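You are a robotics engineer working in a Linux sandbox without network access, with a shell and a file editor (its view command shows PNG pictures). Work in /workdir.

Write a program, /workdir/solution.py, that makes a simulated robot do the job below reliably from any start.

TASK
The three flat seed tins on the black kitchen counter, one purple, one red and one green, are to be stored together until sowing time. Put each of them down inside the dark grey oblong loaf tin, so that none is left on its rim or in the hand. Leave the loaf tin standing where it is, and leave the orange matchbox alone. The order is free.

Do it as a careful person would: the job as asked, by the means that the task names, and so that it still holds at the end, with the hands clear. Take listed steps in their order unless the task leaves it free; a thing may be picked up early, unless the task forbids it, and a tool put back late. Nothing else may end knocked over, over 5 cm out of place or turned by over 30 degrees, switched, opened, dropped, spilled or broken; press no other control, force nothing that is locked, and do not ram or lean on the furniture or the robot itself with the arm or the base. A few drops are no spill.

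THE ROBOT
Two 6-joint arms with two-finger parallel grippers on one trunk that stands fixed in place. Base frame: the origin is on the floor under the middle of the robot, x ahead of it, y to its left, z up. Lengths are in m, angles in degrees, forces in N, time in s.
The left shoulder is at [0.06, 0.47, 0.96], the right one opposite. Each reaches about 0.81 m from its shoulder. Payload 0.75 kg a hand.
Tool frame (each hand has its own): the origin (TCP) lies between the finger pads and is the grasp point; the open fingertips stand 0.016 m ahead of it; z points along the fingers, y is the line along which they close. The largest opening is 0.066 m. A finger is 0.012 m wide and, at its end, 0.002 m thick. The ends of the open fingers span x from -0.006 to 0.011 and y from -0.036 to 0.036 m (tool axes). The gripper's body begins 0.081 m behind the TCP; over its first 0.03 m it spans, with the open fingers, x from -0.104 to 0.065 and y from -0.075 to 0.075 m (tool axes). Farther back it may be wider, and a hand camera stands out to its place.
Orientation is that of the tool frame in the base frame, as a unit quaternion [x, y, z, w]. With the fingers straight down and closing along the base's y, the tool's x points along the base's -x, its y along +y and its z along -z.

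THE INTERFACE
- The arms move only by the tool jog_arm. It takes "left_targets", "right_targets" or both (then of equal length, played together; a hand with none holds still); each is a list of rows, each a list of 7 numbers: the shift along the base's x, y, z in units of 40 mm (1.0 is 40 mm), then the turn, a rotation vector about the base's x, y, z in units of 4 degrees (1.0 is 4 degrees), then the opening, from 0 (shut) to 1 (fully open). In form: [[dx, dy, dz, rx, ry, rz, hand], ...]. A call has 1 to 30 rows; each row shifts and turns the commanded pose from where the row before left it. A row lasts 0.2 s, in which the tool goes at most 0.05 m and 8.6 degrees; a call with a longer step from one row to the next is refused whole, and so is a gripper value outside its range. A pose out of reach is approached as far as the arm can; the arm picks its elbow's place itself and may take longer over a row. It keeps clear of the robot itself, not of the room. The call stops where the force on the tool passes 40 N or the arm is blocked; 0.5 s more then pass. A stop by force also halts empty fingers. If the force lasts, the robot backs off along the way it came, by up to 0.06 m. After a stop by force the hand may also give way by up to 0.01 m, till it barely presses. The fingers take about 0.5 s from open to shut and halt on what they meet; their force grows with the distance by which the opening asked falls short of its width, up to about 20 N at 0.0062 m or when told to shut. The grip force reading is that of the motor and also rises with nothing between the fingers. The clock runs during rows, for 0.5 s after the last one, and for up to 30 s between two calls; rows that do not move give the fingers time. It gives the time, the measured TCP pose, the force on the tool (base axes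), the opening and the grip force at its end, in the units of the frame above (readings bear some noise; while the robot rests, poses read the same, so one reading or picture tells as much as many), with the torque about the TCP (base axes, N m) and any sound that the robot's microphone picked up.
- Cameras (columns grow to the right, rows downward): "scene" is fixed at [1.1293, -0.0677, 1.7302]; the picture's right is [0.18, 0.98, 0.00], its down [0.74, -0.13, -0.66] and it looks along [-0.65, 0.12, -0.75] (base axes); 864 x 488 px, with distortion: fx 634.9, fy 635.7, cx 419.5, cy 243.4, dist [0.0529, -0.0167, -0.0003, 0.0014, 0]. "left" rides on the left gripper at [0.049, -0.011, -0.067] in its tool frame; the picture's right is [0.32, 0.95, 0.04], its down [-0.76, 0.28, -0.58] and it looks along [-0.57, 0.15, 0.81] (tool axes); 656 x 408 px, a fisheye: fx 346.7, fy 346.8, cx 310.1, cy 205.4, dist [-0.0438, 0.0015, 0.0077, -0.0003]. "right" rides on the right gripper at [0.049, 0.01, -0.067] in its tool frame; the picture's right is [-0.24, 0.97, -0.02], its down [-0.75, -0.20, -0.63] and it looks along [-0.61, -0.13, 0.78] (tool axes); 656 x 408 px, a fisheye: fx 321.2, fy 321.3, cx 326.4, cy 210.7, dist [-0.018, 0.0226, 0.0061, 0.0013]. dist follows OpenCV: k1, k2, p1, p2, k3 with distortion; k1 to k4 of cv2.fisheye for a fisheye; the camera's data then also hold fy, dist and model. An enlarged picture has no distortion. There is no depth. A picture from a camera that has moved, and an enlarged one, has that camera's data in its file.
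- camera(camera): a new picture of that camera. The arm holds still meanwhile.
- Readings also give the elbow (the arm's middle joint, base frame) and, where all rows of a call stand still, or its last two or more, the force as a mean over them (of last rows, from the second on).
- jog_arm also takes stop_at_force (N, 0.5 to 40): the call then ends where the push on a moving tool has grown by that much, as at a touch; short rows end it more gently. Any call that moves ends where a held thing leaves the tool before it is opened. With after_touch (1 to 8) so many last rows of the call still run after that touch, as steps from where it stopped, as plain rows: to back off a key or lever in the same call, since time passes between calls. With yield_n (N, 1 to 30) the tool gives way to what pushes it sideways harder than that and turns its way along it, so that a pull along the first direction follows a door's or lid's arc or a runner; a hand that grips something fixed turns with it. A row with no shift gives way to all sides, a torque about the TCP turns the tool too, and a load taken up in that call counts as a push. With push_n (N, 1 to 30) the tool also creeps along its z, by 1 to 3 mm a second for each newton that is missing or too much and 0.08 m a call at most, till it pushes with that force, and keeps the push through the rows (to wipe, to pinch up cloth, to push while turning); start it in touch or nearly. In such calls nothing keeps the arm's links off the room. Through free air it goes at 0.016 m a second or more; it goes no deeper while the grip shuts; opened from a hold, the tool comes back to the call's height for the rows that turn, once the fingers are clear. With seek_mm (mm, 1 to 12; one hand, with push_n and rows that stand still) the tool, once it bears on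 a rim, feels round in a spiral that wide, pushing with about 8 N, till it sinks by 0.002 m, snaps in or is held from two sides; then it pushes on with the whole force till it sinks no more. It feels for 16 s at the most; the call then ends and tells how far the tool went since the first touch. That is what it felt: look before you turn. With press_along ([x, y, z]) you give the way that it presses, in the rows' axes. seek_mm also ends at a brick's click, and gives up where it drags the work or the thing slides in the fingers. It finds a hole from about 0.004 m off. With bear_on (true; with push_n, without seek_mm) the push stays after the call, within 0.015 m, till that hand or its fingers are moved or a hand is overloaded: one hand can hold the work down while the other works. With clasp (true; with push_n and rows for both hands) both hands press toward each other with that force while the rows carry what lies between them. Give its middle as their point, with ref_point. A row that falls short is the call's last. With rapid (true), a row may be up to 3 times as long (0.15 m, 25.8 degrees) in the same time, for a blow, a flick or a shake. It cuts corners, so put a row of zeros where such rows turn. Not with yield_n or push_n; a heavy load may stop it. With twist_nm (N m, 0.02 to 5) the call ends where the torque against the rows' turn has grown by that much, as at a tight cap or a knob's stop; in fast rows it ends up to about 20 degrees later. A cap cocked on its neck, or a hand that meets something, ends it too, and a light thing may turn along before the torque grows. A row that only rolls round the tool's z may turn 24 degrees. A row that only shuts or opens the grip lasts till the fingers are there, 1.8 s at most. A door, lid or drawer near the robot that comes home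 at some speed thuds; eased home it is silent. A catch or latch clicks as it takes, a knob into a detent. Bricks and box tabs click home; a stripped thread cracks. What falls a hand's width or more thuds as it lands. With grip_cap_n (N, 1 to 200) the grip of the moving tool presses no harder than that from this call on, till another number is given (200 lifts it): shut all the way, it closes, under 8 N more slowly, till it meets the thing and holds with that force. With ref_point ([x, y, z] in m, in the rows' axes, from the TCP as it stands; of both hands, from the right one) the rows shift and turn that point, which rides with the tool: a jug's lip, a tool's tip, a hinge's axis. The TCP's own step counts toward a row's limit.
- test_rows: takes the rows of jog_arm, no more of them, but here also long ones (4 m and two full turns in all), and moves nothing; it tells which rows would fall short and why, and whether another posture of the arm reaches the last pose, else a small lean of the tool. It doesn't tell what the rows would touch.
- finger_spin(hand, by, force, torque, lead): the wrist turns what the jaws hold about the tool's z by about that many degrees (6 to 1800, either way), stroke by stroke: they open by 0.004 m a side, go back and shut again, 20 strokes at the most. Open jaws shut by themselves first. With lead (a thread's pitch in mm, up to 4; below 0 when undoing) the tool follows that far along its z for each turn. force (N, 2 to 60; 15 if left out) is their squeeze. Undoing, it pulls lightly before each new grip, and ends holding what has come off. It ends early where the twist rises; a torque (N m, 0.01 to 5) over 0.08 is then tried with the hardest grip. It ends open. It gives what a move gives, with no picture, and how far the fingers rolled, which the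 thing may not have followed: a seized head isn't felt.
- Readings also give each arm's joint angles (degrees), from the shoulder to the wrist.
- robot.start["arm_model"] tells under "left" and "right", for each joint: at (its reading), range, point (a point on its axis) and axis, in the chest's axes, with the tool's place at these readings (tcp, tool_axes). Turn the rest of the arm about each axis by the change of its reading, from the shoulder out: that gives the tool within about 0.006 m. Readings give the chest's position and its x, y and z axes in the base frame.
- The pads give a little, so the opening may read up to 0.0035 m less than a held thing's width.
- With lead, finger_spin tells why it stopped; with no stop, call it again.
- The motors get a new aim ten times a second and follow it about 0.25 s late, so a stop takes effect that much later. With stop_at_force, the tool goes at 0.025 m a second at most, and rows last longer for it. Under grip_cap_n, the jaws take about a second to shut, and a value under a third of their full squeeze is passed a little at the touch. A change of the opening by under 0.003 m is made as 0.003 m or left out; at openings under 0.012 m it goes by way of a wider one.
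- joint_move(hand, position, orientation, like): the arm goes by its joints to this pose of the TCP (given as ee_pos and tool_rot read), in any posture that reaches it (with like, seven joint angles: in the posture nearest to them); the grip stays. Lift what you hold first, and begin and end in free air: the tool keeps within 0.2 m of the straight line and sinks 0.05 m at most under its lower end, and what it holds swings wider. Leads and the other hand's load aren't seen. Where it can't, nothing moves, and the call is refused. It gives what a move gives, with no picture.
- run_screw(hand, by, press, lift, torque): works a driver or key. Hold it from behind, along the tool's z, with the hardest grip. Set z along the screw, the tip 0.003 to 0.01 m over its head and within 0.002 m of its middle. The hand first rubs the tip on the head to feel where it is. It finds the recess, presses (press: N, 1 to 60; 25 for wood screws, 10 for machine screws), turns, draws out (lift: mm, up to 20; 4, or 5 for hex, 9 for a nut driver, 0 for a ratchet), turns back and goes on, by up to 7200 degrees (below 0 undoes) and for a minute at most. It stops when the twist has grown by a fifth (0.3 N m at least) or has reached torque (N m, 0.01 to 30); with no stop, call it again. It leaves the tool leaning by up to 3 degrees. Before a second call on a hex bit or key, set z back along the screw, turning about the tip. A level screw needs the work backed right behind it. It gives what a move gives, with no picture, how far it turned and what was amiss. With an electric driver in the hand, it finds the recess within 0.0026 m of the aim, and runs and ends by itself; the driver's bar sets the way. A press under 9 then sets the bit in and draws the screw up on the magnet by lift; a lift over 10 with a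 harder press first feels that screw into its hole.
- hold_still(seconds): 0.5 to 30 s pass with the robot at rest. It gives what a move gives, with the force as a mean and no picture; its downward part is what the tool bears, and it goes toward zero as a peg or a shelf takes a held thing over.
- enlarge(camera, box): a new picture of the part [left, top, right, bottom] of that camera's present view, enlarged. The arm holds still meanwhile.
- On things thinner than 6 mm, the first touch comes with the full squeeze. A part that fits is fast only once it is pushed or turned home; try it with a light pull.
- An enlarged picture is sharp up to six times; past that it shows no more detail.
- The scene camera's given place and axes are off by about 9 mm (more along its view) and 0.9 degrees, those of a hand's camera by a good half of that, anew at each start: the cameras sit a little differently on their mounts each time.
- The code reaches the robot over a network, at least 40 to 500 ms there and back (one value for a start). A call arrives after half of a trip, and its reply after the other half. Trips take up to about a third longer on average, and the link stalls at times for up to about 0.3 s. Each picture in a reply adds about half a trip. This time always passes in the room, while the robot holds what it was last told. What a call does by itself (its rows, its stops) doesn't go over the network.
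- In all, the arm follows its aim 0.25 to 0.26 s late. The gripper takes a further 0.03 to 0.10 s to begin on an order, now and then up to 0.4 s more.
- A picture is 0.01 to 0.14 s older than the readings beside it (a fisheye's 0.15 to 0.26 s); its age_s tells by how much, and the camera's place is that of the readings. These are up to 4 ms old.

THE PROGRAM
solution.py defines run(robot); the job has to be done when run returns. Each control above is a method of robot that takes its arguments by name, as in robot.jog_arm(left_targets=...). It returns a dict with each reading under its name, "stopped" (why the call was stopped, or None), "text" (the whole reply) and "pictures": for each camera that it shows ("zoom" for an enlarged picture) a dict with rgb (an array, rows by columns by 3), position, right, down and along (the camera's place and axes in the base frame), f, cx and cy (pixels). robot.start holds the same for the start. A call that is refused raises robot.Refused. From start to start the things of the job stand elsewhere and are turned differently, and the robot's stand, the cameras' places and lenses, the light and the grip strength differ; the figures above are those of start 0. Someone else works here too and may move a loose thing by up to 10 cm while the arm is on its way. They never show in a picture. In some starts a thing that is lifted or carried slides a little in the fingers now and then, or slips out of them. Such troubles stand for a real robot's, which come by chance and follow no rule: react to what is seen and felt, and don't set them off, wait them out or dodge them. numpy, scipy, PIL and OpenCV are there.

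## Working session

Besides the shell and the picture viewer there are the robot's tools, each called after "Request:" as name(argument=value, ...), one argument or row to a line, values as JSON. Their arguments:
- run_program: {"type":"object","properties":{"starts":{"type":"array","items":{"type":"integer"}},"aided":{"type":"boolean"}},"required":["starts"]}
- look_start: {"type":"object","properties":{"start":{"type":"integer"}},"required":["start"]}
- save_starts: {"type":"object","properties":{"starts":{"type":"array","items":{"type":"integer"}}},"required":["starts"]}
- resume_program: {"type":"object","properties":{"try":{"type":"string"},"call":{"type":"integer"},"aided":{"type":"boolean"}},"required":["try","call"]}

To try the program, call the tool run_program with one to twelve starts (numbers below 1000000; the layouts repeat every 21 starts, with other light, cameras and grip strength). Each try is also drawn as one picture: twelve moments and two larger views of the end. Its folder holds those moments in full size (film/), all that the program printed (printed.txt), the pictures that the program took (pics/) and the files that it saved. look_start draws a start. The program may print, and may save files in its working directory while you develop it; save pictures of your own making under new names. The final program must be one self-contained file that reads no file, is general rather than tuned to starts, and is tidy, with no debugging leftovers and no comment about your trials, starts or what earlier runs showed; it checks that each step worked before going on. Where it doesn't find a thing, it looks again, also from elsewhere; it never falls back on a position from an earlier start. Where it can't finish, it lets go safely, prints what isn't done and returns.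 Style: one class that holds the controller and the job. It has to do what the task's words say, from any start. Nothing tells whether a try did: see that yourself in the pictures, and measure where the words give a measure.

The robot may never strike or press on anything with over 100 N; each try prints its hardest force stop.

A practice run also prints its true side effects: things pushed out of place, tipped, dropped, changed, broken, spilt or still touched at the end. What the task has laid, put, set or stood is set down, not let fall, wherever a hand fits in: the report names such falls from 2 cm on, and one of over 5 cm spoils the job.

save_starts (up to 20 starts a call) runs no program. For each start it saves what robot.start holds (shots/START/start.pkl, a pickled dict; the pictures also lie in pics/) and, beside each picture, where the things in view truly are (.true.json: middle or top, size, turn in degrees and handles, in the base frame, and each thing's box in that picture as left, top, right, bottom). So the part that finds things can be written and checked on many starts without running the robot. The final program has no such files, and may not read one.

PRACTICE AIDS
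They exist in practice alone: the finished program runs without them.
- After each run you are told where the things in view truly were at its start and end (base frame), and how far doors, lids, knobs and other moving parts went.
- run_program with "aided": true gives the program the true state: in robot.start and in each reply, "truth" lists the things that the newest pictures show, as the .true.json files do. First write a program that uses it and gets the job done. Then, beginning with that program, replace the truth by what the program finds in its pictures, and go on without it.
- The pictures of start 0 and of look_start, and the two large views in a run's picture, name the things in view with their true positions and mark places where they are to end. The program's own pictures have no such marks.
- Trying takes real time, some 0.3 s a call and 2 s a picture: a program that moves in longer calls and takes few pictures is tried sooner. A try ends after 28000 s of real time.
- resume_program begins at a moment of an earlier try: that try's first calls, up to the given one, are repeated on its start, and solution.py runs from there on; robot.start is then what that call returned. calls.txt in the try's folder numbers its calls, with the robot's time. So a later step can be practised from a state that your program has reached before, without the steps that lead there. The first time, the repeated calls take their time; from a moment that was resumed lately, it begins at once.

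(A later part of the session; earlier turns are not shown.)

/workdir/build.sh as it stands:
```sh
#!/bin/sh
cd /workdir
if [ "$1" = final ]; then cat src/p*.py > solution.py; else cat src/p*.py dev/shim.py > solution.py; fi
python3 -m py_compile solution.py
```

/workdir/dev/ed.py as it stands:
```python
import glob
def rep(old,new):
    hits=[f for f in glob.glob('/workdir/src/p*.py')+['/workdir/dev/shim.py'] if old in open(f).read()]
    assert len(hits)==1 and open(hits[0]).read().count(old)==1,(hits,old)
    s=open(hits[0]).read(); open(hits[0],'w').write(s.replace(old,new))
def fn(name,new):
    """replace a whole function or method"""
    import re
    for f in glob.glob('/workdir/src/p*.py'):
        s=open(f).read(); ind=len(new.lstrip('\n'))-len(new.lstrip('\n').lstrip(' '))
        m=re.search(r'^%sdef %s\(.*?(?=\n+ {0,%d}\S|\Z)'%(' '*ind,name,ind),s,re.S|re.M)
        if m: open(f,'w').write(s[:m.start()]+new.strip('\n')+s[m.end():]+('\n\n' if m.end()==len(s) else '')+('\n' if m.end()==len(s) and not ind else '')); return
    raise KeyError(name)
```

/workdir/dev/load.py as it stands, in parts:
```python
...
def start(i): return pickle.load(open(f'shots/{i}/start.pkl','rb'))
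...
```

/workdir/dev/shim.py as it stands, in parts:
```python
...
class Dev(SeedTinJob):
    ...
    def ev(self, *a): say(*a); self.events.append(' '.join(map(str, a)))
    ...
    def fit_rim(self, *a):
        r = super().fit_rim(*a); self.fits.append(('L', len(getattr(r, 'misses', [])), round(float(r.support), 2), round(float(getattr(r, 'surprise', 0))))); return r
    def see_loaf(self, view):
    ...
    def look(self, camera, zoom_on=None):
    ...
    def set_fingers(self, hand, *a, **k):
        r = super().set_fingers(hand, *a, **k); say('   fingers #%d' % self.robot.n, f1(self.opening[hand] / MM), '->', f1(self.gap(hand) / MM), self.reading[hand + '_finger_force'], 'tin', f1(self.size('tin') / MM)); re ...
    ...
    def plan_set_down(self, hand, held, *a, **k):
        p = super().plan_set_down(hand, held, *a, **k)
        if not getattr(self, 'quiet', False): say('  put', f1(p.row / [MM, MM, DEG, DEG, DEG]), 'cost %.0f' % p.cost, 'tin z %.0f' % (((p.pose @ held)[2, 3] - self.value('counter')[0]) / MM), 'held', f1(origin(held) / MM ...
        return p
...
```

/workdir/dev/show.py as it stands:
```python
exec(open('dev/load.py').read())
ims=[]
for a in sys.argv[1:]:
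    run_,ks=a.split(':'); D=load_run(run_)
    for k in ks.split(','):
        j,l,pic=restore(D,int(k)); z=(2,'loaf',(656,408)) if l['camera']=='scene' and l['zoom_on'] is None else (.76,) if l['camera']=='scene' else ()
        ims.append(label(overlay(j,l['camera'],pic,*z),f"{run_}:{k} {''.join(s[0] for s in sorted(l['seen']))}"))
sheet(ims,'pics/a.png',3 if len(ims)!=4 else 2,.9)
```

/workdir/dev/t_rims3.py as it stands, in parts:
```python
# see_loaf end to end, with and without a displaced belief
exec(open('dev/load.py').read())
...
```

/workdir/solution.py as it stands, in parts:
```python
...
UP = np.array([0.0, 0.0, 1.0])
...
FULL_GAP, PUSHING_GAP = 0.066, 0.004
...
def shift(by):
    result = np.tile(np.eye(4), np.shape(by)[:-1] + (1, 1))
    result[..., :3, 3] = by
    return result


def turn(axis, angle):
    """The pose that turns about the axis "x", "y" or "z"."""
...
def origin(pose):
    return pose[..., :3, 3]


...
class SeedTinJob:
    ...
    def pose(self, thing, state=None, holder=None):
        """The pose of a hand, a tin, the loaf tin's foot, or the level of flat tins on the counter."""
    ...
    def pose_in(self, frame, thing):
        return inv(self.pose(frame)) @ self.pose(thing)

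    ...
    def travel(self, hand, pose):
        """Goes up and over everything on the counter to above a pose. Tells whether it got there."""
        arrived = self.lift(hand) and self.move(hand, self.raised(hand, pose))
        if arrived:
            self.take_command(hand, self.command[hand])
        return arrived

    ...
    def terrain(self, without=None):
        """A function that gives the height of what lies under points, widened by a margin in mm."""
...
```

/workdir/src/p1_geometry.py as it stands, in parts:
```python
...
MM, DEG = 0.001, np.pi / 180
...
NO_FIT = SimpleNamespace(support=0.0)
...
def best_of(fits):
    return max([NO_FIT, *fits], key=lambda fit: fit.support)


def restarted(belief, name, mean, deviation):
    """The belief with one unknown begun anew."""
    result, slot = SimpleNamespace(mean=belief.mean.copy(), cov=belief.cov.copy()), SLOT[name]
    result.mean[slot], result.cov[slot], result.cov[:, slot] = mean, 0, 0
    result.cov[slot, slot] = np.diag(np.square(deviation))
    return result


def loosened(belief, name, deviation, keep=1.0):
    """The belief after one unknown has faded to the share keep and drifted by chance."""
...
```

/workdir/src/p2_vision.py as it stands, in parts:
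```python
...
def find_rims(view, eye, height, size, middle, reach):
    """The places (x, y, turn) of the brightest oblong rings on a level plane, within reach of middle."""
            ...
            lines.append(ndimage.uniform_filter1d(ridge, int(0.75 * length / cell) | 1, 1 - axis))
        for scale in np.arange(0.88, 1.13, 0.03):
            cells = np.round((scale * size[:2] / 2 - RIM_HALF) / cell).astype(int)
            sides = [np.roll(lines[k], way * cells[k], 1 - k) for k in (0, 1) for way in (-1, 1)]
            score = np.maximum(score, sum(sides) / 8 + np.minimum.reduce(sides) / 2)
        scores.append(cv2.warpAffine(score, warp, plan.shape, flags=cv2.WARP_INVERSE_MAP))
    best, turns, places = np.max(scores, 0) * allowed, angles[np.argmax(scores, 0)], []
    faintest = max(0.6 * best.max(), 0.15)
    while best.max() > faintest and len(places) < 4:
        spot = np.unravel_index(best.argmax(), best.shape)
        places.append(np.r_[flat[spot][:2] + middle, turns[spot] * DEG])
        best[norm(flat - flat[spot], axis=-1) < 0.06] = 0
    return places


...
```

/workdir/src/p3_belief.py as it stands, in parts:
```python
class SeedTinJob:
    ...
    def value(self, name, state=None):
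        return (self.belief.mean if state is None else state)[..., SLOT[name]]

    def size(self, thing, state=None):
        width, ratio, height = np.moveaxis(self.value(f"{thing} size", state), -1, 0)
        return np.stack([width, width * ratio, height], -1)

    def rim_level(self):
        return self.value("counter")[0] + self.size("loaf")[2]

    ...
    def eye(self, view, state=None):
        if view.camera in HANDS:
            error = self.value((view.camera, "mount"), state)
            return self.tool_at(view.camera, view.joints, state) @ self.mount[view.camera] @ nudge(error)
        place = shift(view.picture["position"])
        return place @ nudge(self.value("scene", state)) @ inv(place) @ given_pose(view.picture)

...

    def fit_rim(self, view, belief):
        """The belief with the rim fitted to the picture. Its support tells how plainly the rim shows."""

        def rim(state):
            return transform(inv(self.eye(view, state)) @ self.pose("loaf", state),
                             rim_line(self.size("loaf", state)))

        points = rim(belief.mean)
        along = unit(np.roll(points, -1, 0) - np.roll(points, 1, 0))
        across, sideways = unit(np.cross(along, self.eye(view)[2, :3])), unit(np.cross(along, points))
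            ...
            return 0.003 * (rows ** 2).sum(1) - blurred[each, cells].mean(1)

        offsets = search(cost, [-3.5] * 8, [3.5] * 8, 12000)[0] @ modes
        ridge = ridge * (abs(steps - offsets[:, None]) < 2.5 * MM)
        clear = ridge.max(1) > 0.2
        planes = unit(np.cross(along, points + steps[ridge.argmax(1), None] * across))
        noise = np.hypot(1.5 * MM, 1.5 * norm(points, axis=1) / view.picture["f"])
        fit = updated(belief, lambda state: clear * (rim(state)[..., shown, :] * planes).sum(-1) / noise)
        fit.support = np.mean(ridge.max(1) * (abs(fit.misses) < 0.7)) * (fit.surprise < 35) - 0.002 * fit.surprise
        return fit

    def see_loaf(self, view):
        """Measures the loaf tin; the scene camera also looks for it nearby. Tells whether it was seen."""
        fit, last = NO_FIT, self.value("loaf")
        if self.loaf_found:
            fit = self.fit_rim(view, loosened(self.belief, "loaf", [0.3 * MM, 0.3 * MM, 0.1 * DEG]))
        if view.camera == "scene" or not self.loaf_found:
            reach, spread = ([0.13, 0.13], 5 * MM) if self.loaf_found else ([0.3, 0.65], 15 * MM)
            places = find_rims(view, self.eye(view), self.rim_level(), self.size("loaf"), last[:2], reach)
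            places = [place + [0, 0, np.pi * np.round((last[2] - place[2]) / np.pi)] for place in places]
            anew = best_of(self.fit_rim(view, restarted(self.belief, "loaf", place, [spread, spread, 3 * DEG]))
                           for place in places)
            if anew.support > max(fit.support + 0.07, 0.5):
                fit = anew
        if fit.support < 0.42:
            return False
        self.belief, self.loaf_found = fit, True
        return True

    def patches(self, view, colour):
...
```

View /workdir/pics/a.png

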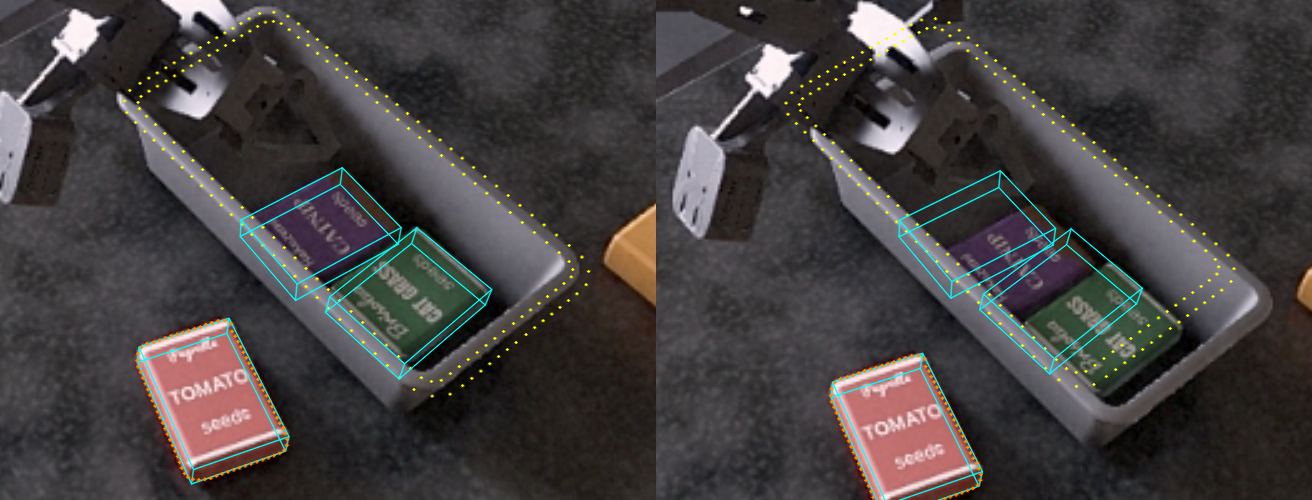

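```bash
cd /workdir && cat > /tmp/e7.py <<'EOF'
exec(open('/workdir/dev/ed.py').read())
rep('''fit.support = np.mean(ridge.max(1) * (abs(fit.misses) < 0.7)) * (fit.surprise < 35) - 0.002 * fit.surprise''','''fit.support = np.sum(ridge.max(1) * (abs(fit.misses) < 0.7) - 0.4) - 0.15 * fit.surprise - doubt''')
rep('''    def fit_rim(self, view, belief):
        """The belief with the rim fitted to the picture. Its support tells how plainly the rim shows."""''','''    def fit_rim(self, view, belief, doubt):
        """The belief with the rim fitted to the picture. Its support is by how much the evidence
        for it outweighs doubt."""''')
rep('''axis=-1) < 0.06] = 0''','''axis=-1) < 0.015] = 0''')
rep('''len(places) < 4''','''len(places) < 5''')
fn('see_loaf','''
    def see_loaf(self, view):
        """Measures the loaf tin; the scene camera also looks for it farther off. Tells whether it was seen."""
        guesses, last = [], self.value("loaf")
        if self.loaf_found:
            guesses.append((loosened(self.belief, "loaf", [0.3 * MM, 0.3 * MM, 0.1 * DEG]), 0))
            guesses.append((loosened(self.belief, "loaf", [6 * MM, 6 * MM, 3 * DEG]), 3.5))
        if view.camera == "scene" or not self.loaf_found:
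            reach, spread = ([0.13, 0.13], 5 * MM) if self.loaf_found else ([0.3, 0.65], 15 * MM)
            for place in find_rims(view, self.eye(view), self.rim_level(), self.size("loaf"), last[:2], reach):
                place[2] += np.pi * np.round((last[2] - place[2]) / np.pi)
                guesses.append((restarted(self.belief, "loaf", place, [spread, spread, 3 * DEG]), 7))
        fit = best_of(self.fit_rim(view, *guess) for guess in guesses)
        if fit is NO_FIT:
            return False
        self.belief, self.loaf_found = fit, True
        return True
''')
rep('''round(float(r.support), 2), round(float(getattr(r, 'surprise', 0))))); return r''','''round(float(r.support)), round(float(getattr(r, 'surprise', 0))))); return r''')
EOF
python3 /tmp/e7.py; ./build.sh; time OMP_NUM_THREADS=1 OPENBLAS_NUM_THREADS=1 python3 dev/t_rims3.py 'runs/021*' 'runs/019*'
```

```text
('first', 0) right/false/unseen/time [100, 0, 0, 2.8]
('hand', 0) right/false/unseen/time [77, 1, 4, 0.1]
('hand', 8) right/false/unseen/time [12, 2, 2, 0.1]
('hand', 15) right/false/unseen/time [12, 1, 3, 0.1]
('hand', 30) right/false/unseen/time [2, 2, 10, 0.1]
('hand', 60) right/false/unseen/time [0, 0, 20, 0.1]
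('hand', 100) right/false/unseen/time [0, 0, 16, 0.1]
('scene', 0) right/false/unseen/time [87, 0, 0, 0.4]
('scene', 8) right/false/unseen/time [27, 0, 0, 0.4]
('scene', 15) right/false/unseen/time [10, 1, 0, 0.4]
('scene', 30) right/false/unseen/time [11, 0, 0, 0.4]
('scene', 60) right/false/unseen/time [20, 0, 0, 0.4]
('scene', 100) right/false/unseen/time [18, 0, 0, 0.4]
('zoom', 0) right/false/unseen/time [171, 0, 0, 0.5]
('zoom', 8) right/false/unseen/time [38, 0, 0, 0.4]
('zoom', 15) right/false/unseen/time [21, 0, 0, 0.3]
('zoom', 30) right/false/unseen/time [38, 0, 0, 0.4]
('zoom', 60) right/false/unseen/time [38, 1, 0, 0.4]
('zoom', 100) right/false/unseen/time [33, 0, 2, 0.5]
[('hand', 0, 2, '019_start42', 14, 3), ('hand', 0, 2, '019_start47', 28, 5), ('hand', 0, 1, '019_start48', 28, 5), ('hand', 30, 1, '019_start51', 60, 30), ('hand', 15, 1, '019_start51', 62, 6), ('zoom', 60, 1, '019_start59', 20, 5), ('scene', 15, 1, '019_start59', 24, 9), ('hand', 30, 1, '019_start61', 14, 12), ('hand', 0, 2, '019_start61', 26, 5), ('zoom', 100, 2, '021_start51', 37, 100), ('hand', 8, 1, '021_start66', 2, 10), ('zoom', 100, 2, '021_start66', 8, 100), ('hand', 0, 2, '021_start66', 14, 1), ('hand', 8, 1, '021_start66', 18, 8)]
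real	3m39.585s
user	6m48.585s
sys	0m15.590s
```

```bash
cd /workdir && cat > dev/shim_drop.py <<'EOF'
# development only: lets one tin go early, to exercise the recovery
class Dev(Dev):
    count = 0
    def set_down(self, hand, name):
        R = np.random.default_rng(int(abs(self.robot.start['pictures']['scene']['f']) * 100)); self.count += 1
        if self.count != R.integers(1, 4): return super().set_down(hand, name)
        self.look(hand); self.look('scene', origin(self.pose('loaf')) + 0.05 * UP)
        plan = self.plan_set_down(hand, self.pose_in(hand, name), self.terrain())
        side = np.sign(origin(self.pose_in('loaf', name))[0]); off = R.choice(OFFS)
        self.travel(hand, shift(self.pose('loaf')[:3, 0] * side * off * MM) @ plan.pose @ turn('z', R.normal() * off * 0.5 * DEG))
        self.set_fingers(hand, FULL_GAP); self.set_fingers(hand, 0.0); self.ev('TESTDROP', off)
        return False
OFFS = [0, 0, 20, 40, 55, 62, 70]
EOF
cat src/p*.py dev/shim.py dev/shim_drop.py > solution.py
```

```text
(no output)
```

Request:
run_program(
  starts=[64,69,70,71,73,76,77,78,79,82],
  aided=true,
)

```text
start 64: the program ran to its end; ended at 201 s after 129 calls; force stops 0; side effects: none; picture: runs/026_start64/film.png
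truly, at the start (base frame, m): seed tin middle [0.478, -0.467, 0.928], turned -36.0 degrees; loaf tin top [0.548, -0.286, 0.924], turned 174.0 degrees; seed tin middle [0.591, -0.438, 0.928], turned -166.0 degrees; seed tin middle [0.558, -0.139, 0.928], turned -85.0 degrees; loaf tin middle [0.548, -0.286, 0.957], turned 174.0 degrees
truly, at the end (base frame, m): seed tin middle [0.601, -0.291, 0.933], turned -17.0 degrees; loaf tin top [0.548, -0.286, 0.924], turned 174.0 degrees; seed tin middle [0.489, -0.278, 0.933], turned -8.0 degrees; seed tin middle [0.48, -0.274, 0.95], turned 160.0 degrees; loaf tin middle [0.548, -0.286, 0.957], turned 174.0 degrees
truly, parts that move: peninsula second drawer slides from 0 (shut) to 410 (open) mm: 30.7 at the start, 30.7 to 30.7 on the way, 30.7 at the end
The green tin slipped from the fingers.
Done: all three seed tins lie inside the loaf tin.
P ok R ok G TESTDROP 0 G refound green 30 @33 ok | calls 129 looks 45 clock 200.9 cpu 29

start 69: the program ran to its end; ended at 366 s after 136 calls; force stops 0; side effects: seed tin was dropped, not set down; seed tin was let fall 12 cm into its place; picture: runs/026_start69/film.png
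truly, at the start (base frame, m): seed tin middle [0.449, -0.133, 0.926], turned -89.0 degrees; loaf tin top [0.58, -0.017, 0.92], turned 176.0 degrees; seed tin middle [0.575, -0.156, 0.926], turned -149.0 degrees; seed tin middle [0.522, 0.106, 0.926], turned -101.0 degrees; loaf tin middle [0.58, -0.017, 0.949], turned 176.0 degrees
truly, at the end (base frame, m): seed tin middle [0.639, -0.021, 0.929], turned -21.0 degrees; loaf tin top [0.58, -0.017, 0.92], turned 176.0 degrees; seed tin middle [0.525, -0.013, 0.929], turned -171.0 degrees; seed tin middle [0.542, -0.017, 0.948], turned -162.0 degrees
truly, parts that move: peninsula second drawer slides from 0 (shut) to 410 (open) mm: 0 at the start, 0 to 0 on the way, 0 at the end
The red tin slipped from the fingers.
Not done: these seed tins lie in the loaf tin as they fell: red.
P ok R slide R TESTDROP 0 R R R R G ok | calls 136 looks 44 clock 365.2 cpu 103

start 70: the program ran to its end; ended at 1404 s after 713 calls; force stops 0; side effects: none; picture: runs/026_start70/film.png
truly, at the start (base frame, m): seed tin middle [0.311, -0.259, 0.928], turned 43.0 degrees; loaf tin top [0.487, -0.096, 0.923], turned -171.0 degrees; seed tin middle [0.54, -0.281, 0.928], turned 142.0 degrees; seed tin middle [0.435, 0.127, 0.928], turned -135.0 degrees; loaf tin middle [0.487, -0.096, 0.955], turned -171.0 degrees
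truly, at the end (base frame, m): seed tin middle [0.338, -0.239, 0.928], turned 40.0 degrees; loaf tin top [0.487, -0.096, 0.923], turned -171.0 degrees; seed tin middle [0.541, -0.282, 0.928], turned 141.0 degrees; seed tin middle [0.327, 0.079, 0.928], turned -171.0 degrees
truly, parts that move: peninsula second drawer slides from 0 (shut) to 410 (open) mm: 68.7 at the start, 68.7 to 68.7 on the way, 68.7 at the end
Not done: these seed tins were not seen inside the loaf tin: purple, red, green.
P refound purple 101 @3 NOPICK refound purple 100 @4 P NOPICK P NOPICK R NOPICK R NOPICK R NOPICK G slide G NOPICK G NOPICK P refound purple 34 @40 NOPICK P NOPICK refound purple 29 @46 P NOPICK refound purple 24 @51 R NOPICK R NOPICK R NOPICK G NOPICK G NOPICK G NOPICK P NOPICK P refound red 40 @88 refound red 40 @89 P refound purple 39 @90 refound red 40 @90 NOPICK refound red 40 @92 refound purple 40 @92 R refound red 43 @93 NOPICK refound red 30 @96 R NOPICK R refound red 53 @102 NOPICK refound red 53 @104 G NOPICK G NOPICK G NOPICK P NOPICK P NOPICK P refound purple 42 @131 NOPICK refound purple 42 @133 R refound red 46 @134 NOPICK refound red 31 @137 R refound red 42 @138 NOPICK refound red 42 @140 R refound red 43 @141 NOPICK refound red 43 @143 G NOPICK G NOPICK G NOPICK P NOPICK P refound purple 42 @164 refound red 40 @164 NOPICK refound red 40 @166 refound purple 42 @166 P NOPICK R NOPICK R refound red 44 @177 NOPICK refound red 44 @179 R refound red 40 @180 NOPICK refound red 39 @183 G NOPICK G NOPICK G NOPICK | calls 713 looks 199 clock 1403.8 cpu 251

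start 71: the program ran to its end; ended at 249 s after 129 calls; force stops 0; side effects: none; picture: runs/026_start71/film.png
truly, at the start (base frame, m): seed tin middle [0.385, -0.336, 0.928], turned 6.0 degrees; loaf tin top [0.528, -0.149, 0.923], turned -180.0 degrees; seed tin middle [0.604, -0.293, 0.928], turned 146.0 degrees; seed tin middle [0.549, -0.007, 0.928], turned 105.0 degrees; loaf tin middle [0.528, -0.149, 0.952], turned -180.0 degrees; mug middle [0.625, 0.604, 0.963], turned 130.0 degrees
truly, at the end (base frame, m): seed tin middle [0.578, -0.141, 0.932], turned -2.0 degrees; loaf tin top [0.528, -0.149, 0.923], turned -180.0 degrees; seed tin middle [0.465, -0.144, 0.932], turned 0.0 degrees; seed tin middle [0.598, -0.138, 0.951], turned 110.0 degrees
The red tin slipped from the fingers.
Done: all three seed tins lie inside the loaf tin.
P ok R TESTDROP 62 R ok G ok | calls 129 looks 44 clock 248.2 cpu 41

start 73: the program ran to its end; ended at 257 s after 134 calls; force stops 1, the hardest at 40 N; side effects: seed tin was dropped, not set down; seed tin was let fall 13 cm into its place; picture: runs/026_start73/film.png
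truly, at the start (base frame, m): seed tin middle [0.396, -0.142, 0.927], turned 156.0 degrees; loaf tin top [0.541, 0.007, 0.921], turned 176.0 degrees; seed tin middle [0.576, -0.151, 0.927], turned -179.0 degrees; seed tin middle [0.484, 0.151, 0.927], turned 16.0 degrees; loaf tin middle [0.541, 0.007, 0.951], turned 176.0 degrees
truly, at the end (base frame, m): seed tin middle [0.488, 0.019, 0.931], turned 176.0 degrees; loaf tin top [0.54, 0.007, 0.921], turned 176.0 degrees; seed tin middle [0.485, 0.022, 0.949], turned 177.0 degrees; seed tin middle [0.603, 0.005, 0.931], turned 9.0 degrees
The purple tin slipped from the fingers.
Done: all three seed tins lie inside the loaf tin.
G ok P TESTDROP 0 P stop(force) ok R ok | calls 134 looks 45 clock 256.7 cpu 31

start 76: the program ran to its end; ended at 372 s after 208 calls; force stops 0; side effects: seed tin was dropped, not set down; seed tin was let fall 9 cm into its place; picture: runs/026_start76/film.png
truly, at the start (base frame, m): seed tin middle [0.444, -0.214, 0.915], turned 115.0 degrees; loaf tin top [0.54, 0.061, 0.91], turned -178.0 degrees; seed tin middle [0.549, -0.069, 0.915], turned -44.0 degrees; seed tin middle [0.506, 0.205, 0.915], turned -11.0 degrees; loaf tin middle [0.54, 0.061, 0.943], turned -178.0 degrees
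truly, at the end (base frame, m): seed tin middle [0.533, 0.016, 0.938], turned 43.0 degrees; loaf tin top [0.539, 0.054, 0.91], turned -177.0 degrees; seed tin middle [0.506, 0.062, 0.936], turned 1.0 degrees; seed tin middle [0.483, 0.06, 0.919], turned 3.0 degrees
truly, parts that move: peninsula top drawer slides from 0 (shut) to 410 (open) mm: 71.7 at the start, 71.7 to 71.7 on the way, 71.7 at the end
The purple tin slipped from the fingers.
The purple tin slipped from the fingers.
The purple tin slipped from the fingers.
The red tin slipped from the fingers.
Not done: these seed tins were not seen inside the loaf tin: purple.
G ok P stop(stopped in row 9 (right hand): the held thing left the tool; the commanded pose is now the) NOPICK P stop(stopped in row 8 (right hand): the held thing left the tool; the commanded pose is now the) NOPICK P TESTDROP 62 R stop(stopped in row 12 (right hand): the held thing left the tool; the commanded pose is now th) NOPICK R ok SEARCH purple P P P P P P P P P P P | calls 208 looks 71 clock 371.1 cpu 45

start 77: the program ran to its end; ended at 290 s after 151 calls; force stops 0; side effects: none; picture: runs/026_start77/film.png
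truly, at the start (base frame, m): seed tin middle [0.435, -0.164, 0.921], turned -85.0 degrees; loaf tin top [0.5, 0.022, 0.916], turned 5.0 degrees; seed tin middle [0.599, -0.105, 0.921], turned 89.0 degrees; seed tin middle [0.474, 0.198, 0.921], turned 55.0 degrees; loaf tin middle [0.5, 0.022, 0.948], turned 5.0 degrees
truly, at the end (base frame, m): seed tin middle [0.454, 0.022, 0.925], turned 5.0 degrees; loaf tin top [0.5, 0.022, 0.916], turned 5.0 degrees; seed tin middle [0.45, 0.014, 0.944], turned 3.0 degrees; seed tin middle [0.554, 0.028, 0.925], turned 20.0 degrees
The red tin slipped from the fingers.
Done: all three seed tins lie inside the loaf tin.
G ok P ok R TESTDROP 70 SEARCH red R ok | calls 151 looks 49 clock 290.2 cpu 33

start 78: the program ran to its end; ended at 240 s after 118 calls; force stops 0; side effects: seed tin was dropped, not set down; seed tin was let fall 10 cm into its place; picture: runs/026_start78/film.png
truly, at the start (base frame, m): seed tin middle [0.498, 0.123, 0.929], turned 180.0 degrees; loaf tin top [0.571, 0.375, 0.923], turned -3.0 degrees; seed tin middle [0.661, 0.234, 0.929], turned -107.0 degrees; seed tin middle [0.574, 0.502, 0.929], turned 43.0 degrees; loaf tin middle [0.571, 0.375, 0.956], turned -3.0 degrees
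truly, at the end (base frame, m): seed tin middle [0.634, 0.371, 0.933], turned -166.0 degrees; loaf tin top [0.571, 0.375, 0.923], turned -3.0 degrees; seed tin middle [0.573, 0.373, 0.933], turned 13.0 degrees; seed tin middle [0.512, 0.376, 0.943], turned -179.0 degrees; loaf tin middle [0.571, 0.375, 0.956], turned -3.0 degrees
truly, parts that move: soap dispenser pump slides from 0 (shut) to 13 (open) mm: -0 at the start, -0 to -0 on the way, -0 at the end
The red tin slipped from the fingers.
Not done: these seed tins were not seen inside the loaf tin: red.
P ok R TESTDROP 55 G ok R refound red 38 @32 R R R | calls 118 looks 40 clock 239.2 cpu 39

start 79: the program ran to its end; ended at 247 s after 141 calls; force stops 6, the hardest at 40 N; side effects: seed tin was dropped, not set down; seed tin was let fall 7 cm into its place; picture: runs/026_start79/film.png
truly, at the start (base frame, m): seed tin middle [0.345, -0.377, 0.909], turned -120.0 degrees; loaf tin top [0.551, -0.246, 0.904], turned -16.0 degrees; seed tin middle [0.567, -0.411, 0.909], turned -21.0 degrees; seed tin middle [0.534, -0.048, 0.909], turned 71.0 degrees; loaf tin middle [0.551, -0.246, 0.935], turned -16.0 degrees
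truly, at the end (base frame, m): seed tin middle [0.599, -0.262, 0.913], turned -16.0 degrees; loaf tin top [0.549, -0.245, 0.904], turned -16.0 degrees; seed tin middle [0.507, -0.233, 0.913], turned 163.0 degrees; seed tin middle [0.509, -0.23, 0.932], turned 163.0 degrees
The red tin slipped from the fingers.
Done: all three seed tins lie inside the loaf tin.
P ok R TESTDROP 20 R ok G stop(force) stop(force) stop(force) stop(force) stop(force) stop(force) ok | calls 141 looks 44 clock 246.7 cpu 30

start 82: the program ran to its end; ended at 256 s after 143 calls; force stops 0; side effects: none; picture: runs/026_start82/film.png
truly, at the start (base frame, m): seed tin middle [0.365, -0.327, 0.924], turned 101.0 degrees; loaf tin top [0.475, -0.1, 0.918], turned -169.0 degrees; seed tin middle [0.531, -0.267, 0.924], turned 174.0 degrees; seed tin middle [0.436, 0.079, 0.924], turned -97.0 degrees; loaf tin middle [0.475, -0.1, 0.948], turned -169.0 degrees; mug middle [0.667, 0.526, 0.958], turned 128.0 degrees
truly, at the end (base frame, m): seed tin middle [0.528, -0.091, 0.928], turned 8.0 degrees; loaf tin top [0.476, -0.099, 0.918], turned -169.0 degrees; seed tin middle [0.567, -0.081, 0.946], turned -156.0 degrees; seed tin middle [0.422, -0.104, 0.928], turned 7.0 degrees
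The red tin slipped from the fingers.
Done: all three seed tins lie inside the loaf tin.
P ok R TESTDROP 20 SEARCH red R ok refound red 17 @34 G ok | calls 143 looks 48 clock 256.2 cpu 36
```

```bash
cd /workdir && cut -c1-230 runs/026_start70/log.txt | head -48; python3 dev/show.py 70:0,1,2,3,4,5
```

```text
   move #1 l z 230 e_tool 1.2 0.2 -3.7 dz 3.7 q [  0 -29  97   0 111   0] F 8.5 -0.5 8.3 gap 65.9 
   move #3 r z 230 e_tool 3.3 -0.4 -5.1 dz 5.1 q [ -1 -29  96   1 112   0] F 8.4 0.8 9.9 gap 65.9 
 look 0 #5 scene  ['green', 'loaf', 'purple', 'red'] L/92/31/0 FLAT/p/72/51/0 FLAT/r/73/57/6 FLAT/g/66/51/1 t3.1
STORE purple
   move #6 r z 120 e_tool -1.6 -0.4 3.3 dz -3.6 q [29 14 86 23 94 42] F -12.1 -8.5 -4.4 gap 65.9 
  mount right 3.5 4.2 -2.9 True
 look 1 #8 right  ['purple'] p/56/40/5 p/38/36/0 FLAT/p/56/0/1 L/0/0/0 L/0/0/0 t0.5
      err loaf -2.7 6.8 4.0 0.3 size 3.5 1.9 -2.2 | p -2.5 -0.0 0.2 tilt 0 0 | tin 54.8 74.8 18.5
  grip left -0.1 40.0 -5.8 12.9 -12.0 cost 498 onward [51. 51. 52. 44. 30. 47. 37.]
  grip right 1.0 15.0 0.0 0.2 0.0 cost 1 onward [3. 0. 1. 3. 0. 1. 5.]
   move #9 r z 120 e_tool -1.3 2.1 0.8 dz -1.0 q [29 14 81 24 99 44] F -0.3 0.0 -9.5 gap 65.9 
   move #10 r z 120 e_tool -0.4 -1.1 1.7 dz -1.7 q [29  6 87 13 91 74] F 14.3 7.3 7.4 gap 65.9 
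   move #13 r z 78 e_tool -0.1 -0.2 1.5 dz -1.5 q [29  8 93 13 84 72] F 1.5 -0.3 7.0 gap 65.9 
 look 2 #14 right  ['purple'] p/54/34/0 p/41/31/0 FLAT/p/54/0/0 L/0/0/0 L/0/0/0 t0.2
      err loaf -3.3 6.9 3.6 0.3 size 3.8 2.1 -2.2 | p -2.6 -0.3 0.2 tilt 0 0 | tin 54.9 74.9 18.5
   move #15 r z 41 e_tool -0.7 -0.5 0.4 dz -0.5 q [31  9 99 14 75 71] F 3.3 1.1 7.1 gap 65.9 
refound purple 101 @3
 look 3 #16 right  ['purple'] p/52/0/6 p/40/0/4 FLAT/p/52/0/0 ANY/p/52/40/8 L/0/0/0 L/0/0/0 t0.9
      err loaf -2.7 6.0 3.9 0.3 size 3.5 1.9 -2.2 | p 10.1 51.8 85.4 tilt 0 80 | tin 54.7 74.7 18.5
pick False
   move #17 r z 120 e_tool 0.7 -1.3 0.4 dz -0.2 q [31  5 87 13 90 75] F -0.4 1.1 -8.9 gap 65.9 
refound purple 100 @4
 look 4 #18 scene  ['green', 'loaf', 'purple', 'red'] L/92/39/0 L/92/35/0 L/92/32/0 r/74/70/1 r/76/71/1 g/65/60/0 g/68/60/0 p/70/0/17 FLAT/p/70/49/0 t0.8
      err loaf -2.0 5.1 4.2 0.3 size 2.9 1.8 -2.2 | p -1.5 -0.3 0.4 tilt 0 0 | r 2.7 -2.8 0.4 tilt 0 0 | g 6.4 3.7 0.4 tilt 0 0 | tin 54.3 74.1 18.8
STORE purple
   move #19 r z 120 e_tool -0.2 1.9 2.3 dz -2.0 q [26  6 89 24 90 64] F 0.4 2.6 5.0 gap 65.9 
 look 5 #21 right  ['purple'] p/54/35/1 p/43/36/2 FLAT/p/54/0/1 L/0/0/0 L/0/0/0 t0.2
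      err loaf -3.6 6.6 4.1 0.4 size 3.3 1.9 -2.2 | p -1.6 -0.9 0.4 tilt 0 0 | tin 54.5 74.1 18.8
  grip left -0.4 40.0 -6.1 13.1 -12.0 cost 497 onward [50. 48. 49. 43. 38. 42. 31.]
  grip right -0.1 -17.4 0.0 0.1 -0.1 cost 1 onward [2. 0. 1. 3. 1. 1. 5.]
   move #23 r z 120 e_tool 1.3 -0.5 2.6 dz -2.9 q [  29    7   86   14   91 -108] F -8.1 -6.0 -6.0 gap 65.9 
   move #26 r z 80 e_tool -0.5 -1.3 -1.6 dz 1.7 q [  29    7   93   15   84 -111] F 1.8 -0.1 7.5 gap 65.9 
 look 6 #27 right  [] p/38/0/4 p/27/0/1 L/0/0/0 L/0/0/0 t0.1
      err loaf -3.7 6.7 4.2 0.4 size 3.3 2.0 -2.1 | tin 54.5 74.1 18.8
pick False
   move #28 r z 120 e_tool -1.1 -0.6 -0.5 dz 0.8 q [  29    6   87   15   91 -108] F 0.5 0.4 -9.3 gap 65.9 
 look 7 #29 scene  ['green', 'loaf', 'purple', 'red'] L/92/39/0 L/92/36/0 L/92/32/0 r/74/69/1 r/75/69/1 g/65/59/0 g/68/60/0 p/70/51/0 p/71/55/0 FLAT/p/70/0/1 t0.7
      err loaf -3.3 6.2 4.2 0.5 size 3.0 1.9 -2.2 | p -1.4 -0.8 0.6 tilt 0 0 | r 2.7 -3.1 0.5 tilt 0 0 | g 6.9 3.6 0.6 tilt 0 0 | tin 54.3 73.8 19.1
STORE purple
   move #30 r z 120 e_tool 0.0 0.4 -0.6 dz 0.6 q [  53  -10  104  -22   67 -144] F 8.5 10.3 6.7 gap 65.9 
 look 8 #32 right  ['purple'] p/57/0/1 p/34/31/0 FLAT/p/57/0/1 L/0/0/0 L/0/0/0 t0.2
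      err loaf -3.3 7.9 4.4 0.6 size 2.9 1.8 -2.2 | p -1.3 -0.8 0.5 tilt 0 0 | tin 54.3 73.8 19.1
  grip left -1.0 40.0 -6.0 12.9 -12.0 cost 461 onward [46. 47. 48. 41. 35. 29. 27.]
  grip right -0.8 15.0 0.0 0.1 0.1 cost 0 onward [2. 0. 0. 3. 0. 0. 3.]
   move #33 r z 120 e_tool -0.5 0.3 -0.6 dz 0.5 q [ 55   5  87 -17  89 -80] F -7.0 -11.1 -8.3 gap 65.9 
   move #36 r z 78 e_tool 0.3 -0.3 0.2 dz -0.1 q [ 55   6  94 -18  82 -78] F 1.1 1.7 7.1 gap 65.9 
 look 9 #37 right  ['purple'] p/51/0/1 p/35/30/1 FLAT/p/51/0/1 L/0/0/0 L/0/0/0 t0.2
      err loaf -3.9 6.5 3.9 0.5 size 3.2 2.0 -2.1 | p -1.6 -1.0 0.5 tilt 0 0 | tin 54.4 73.9 19.1
```

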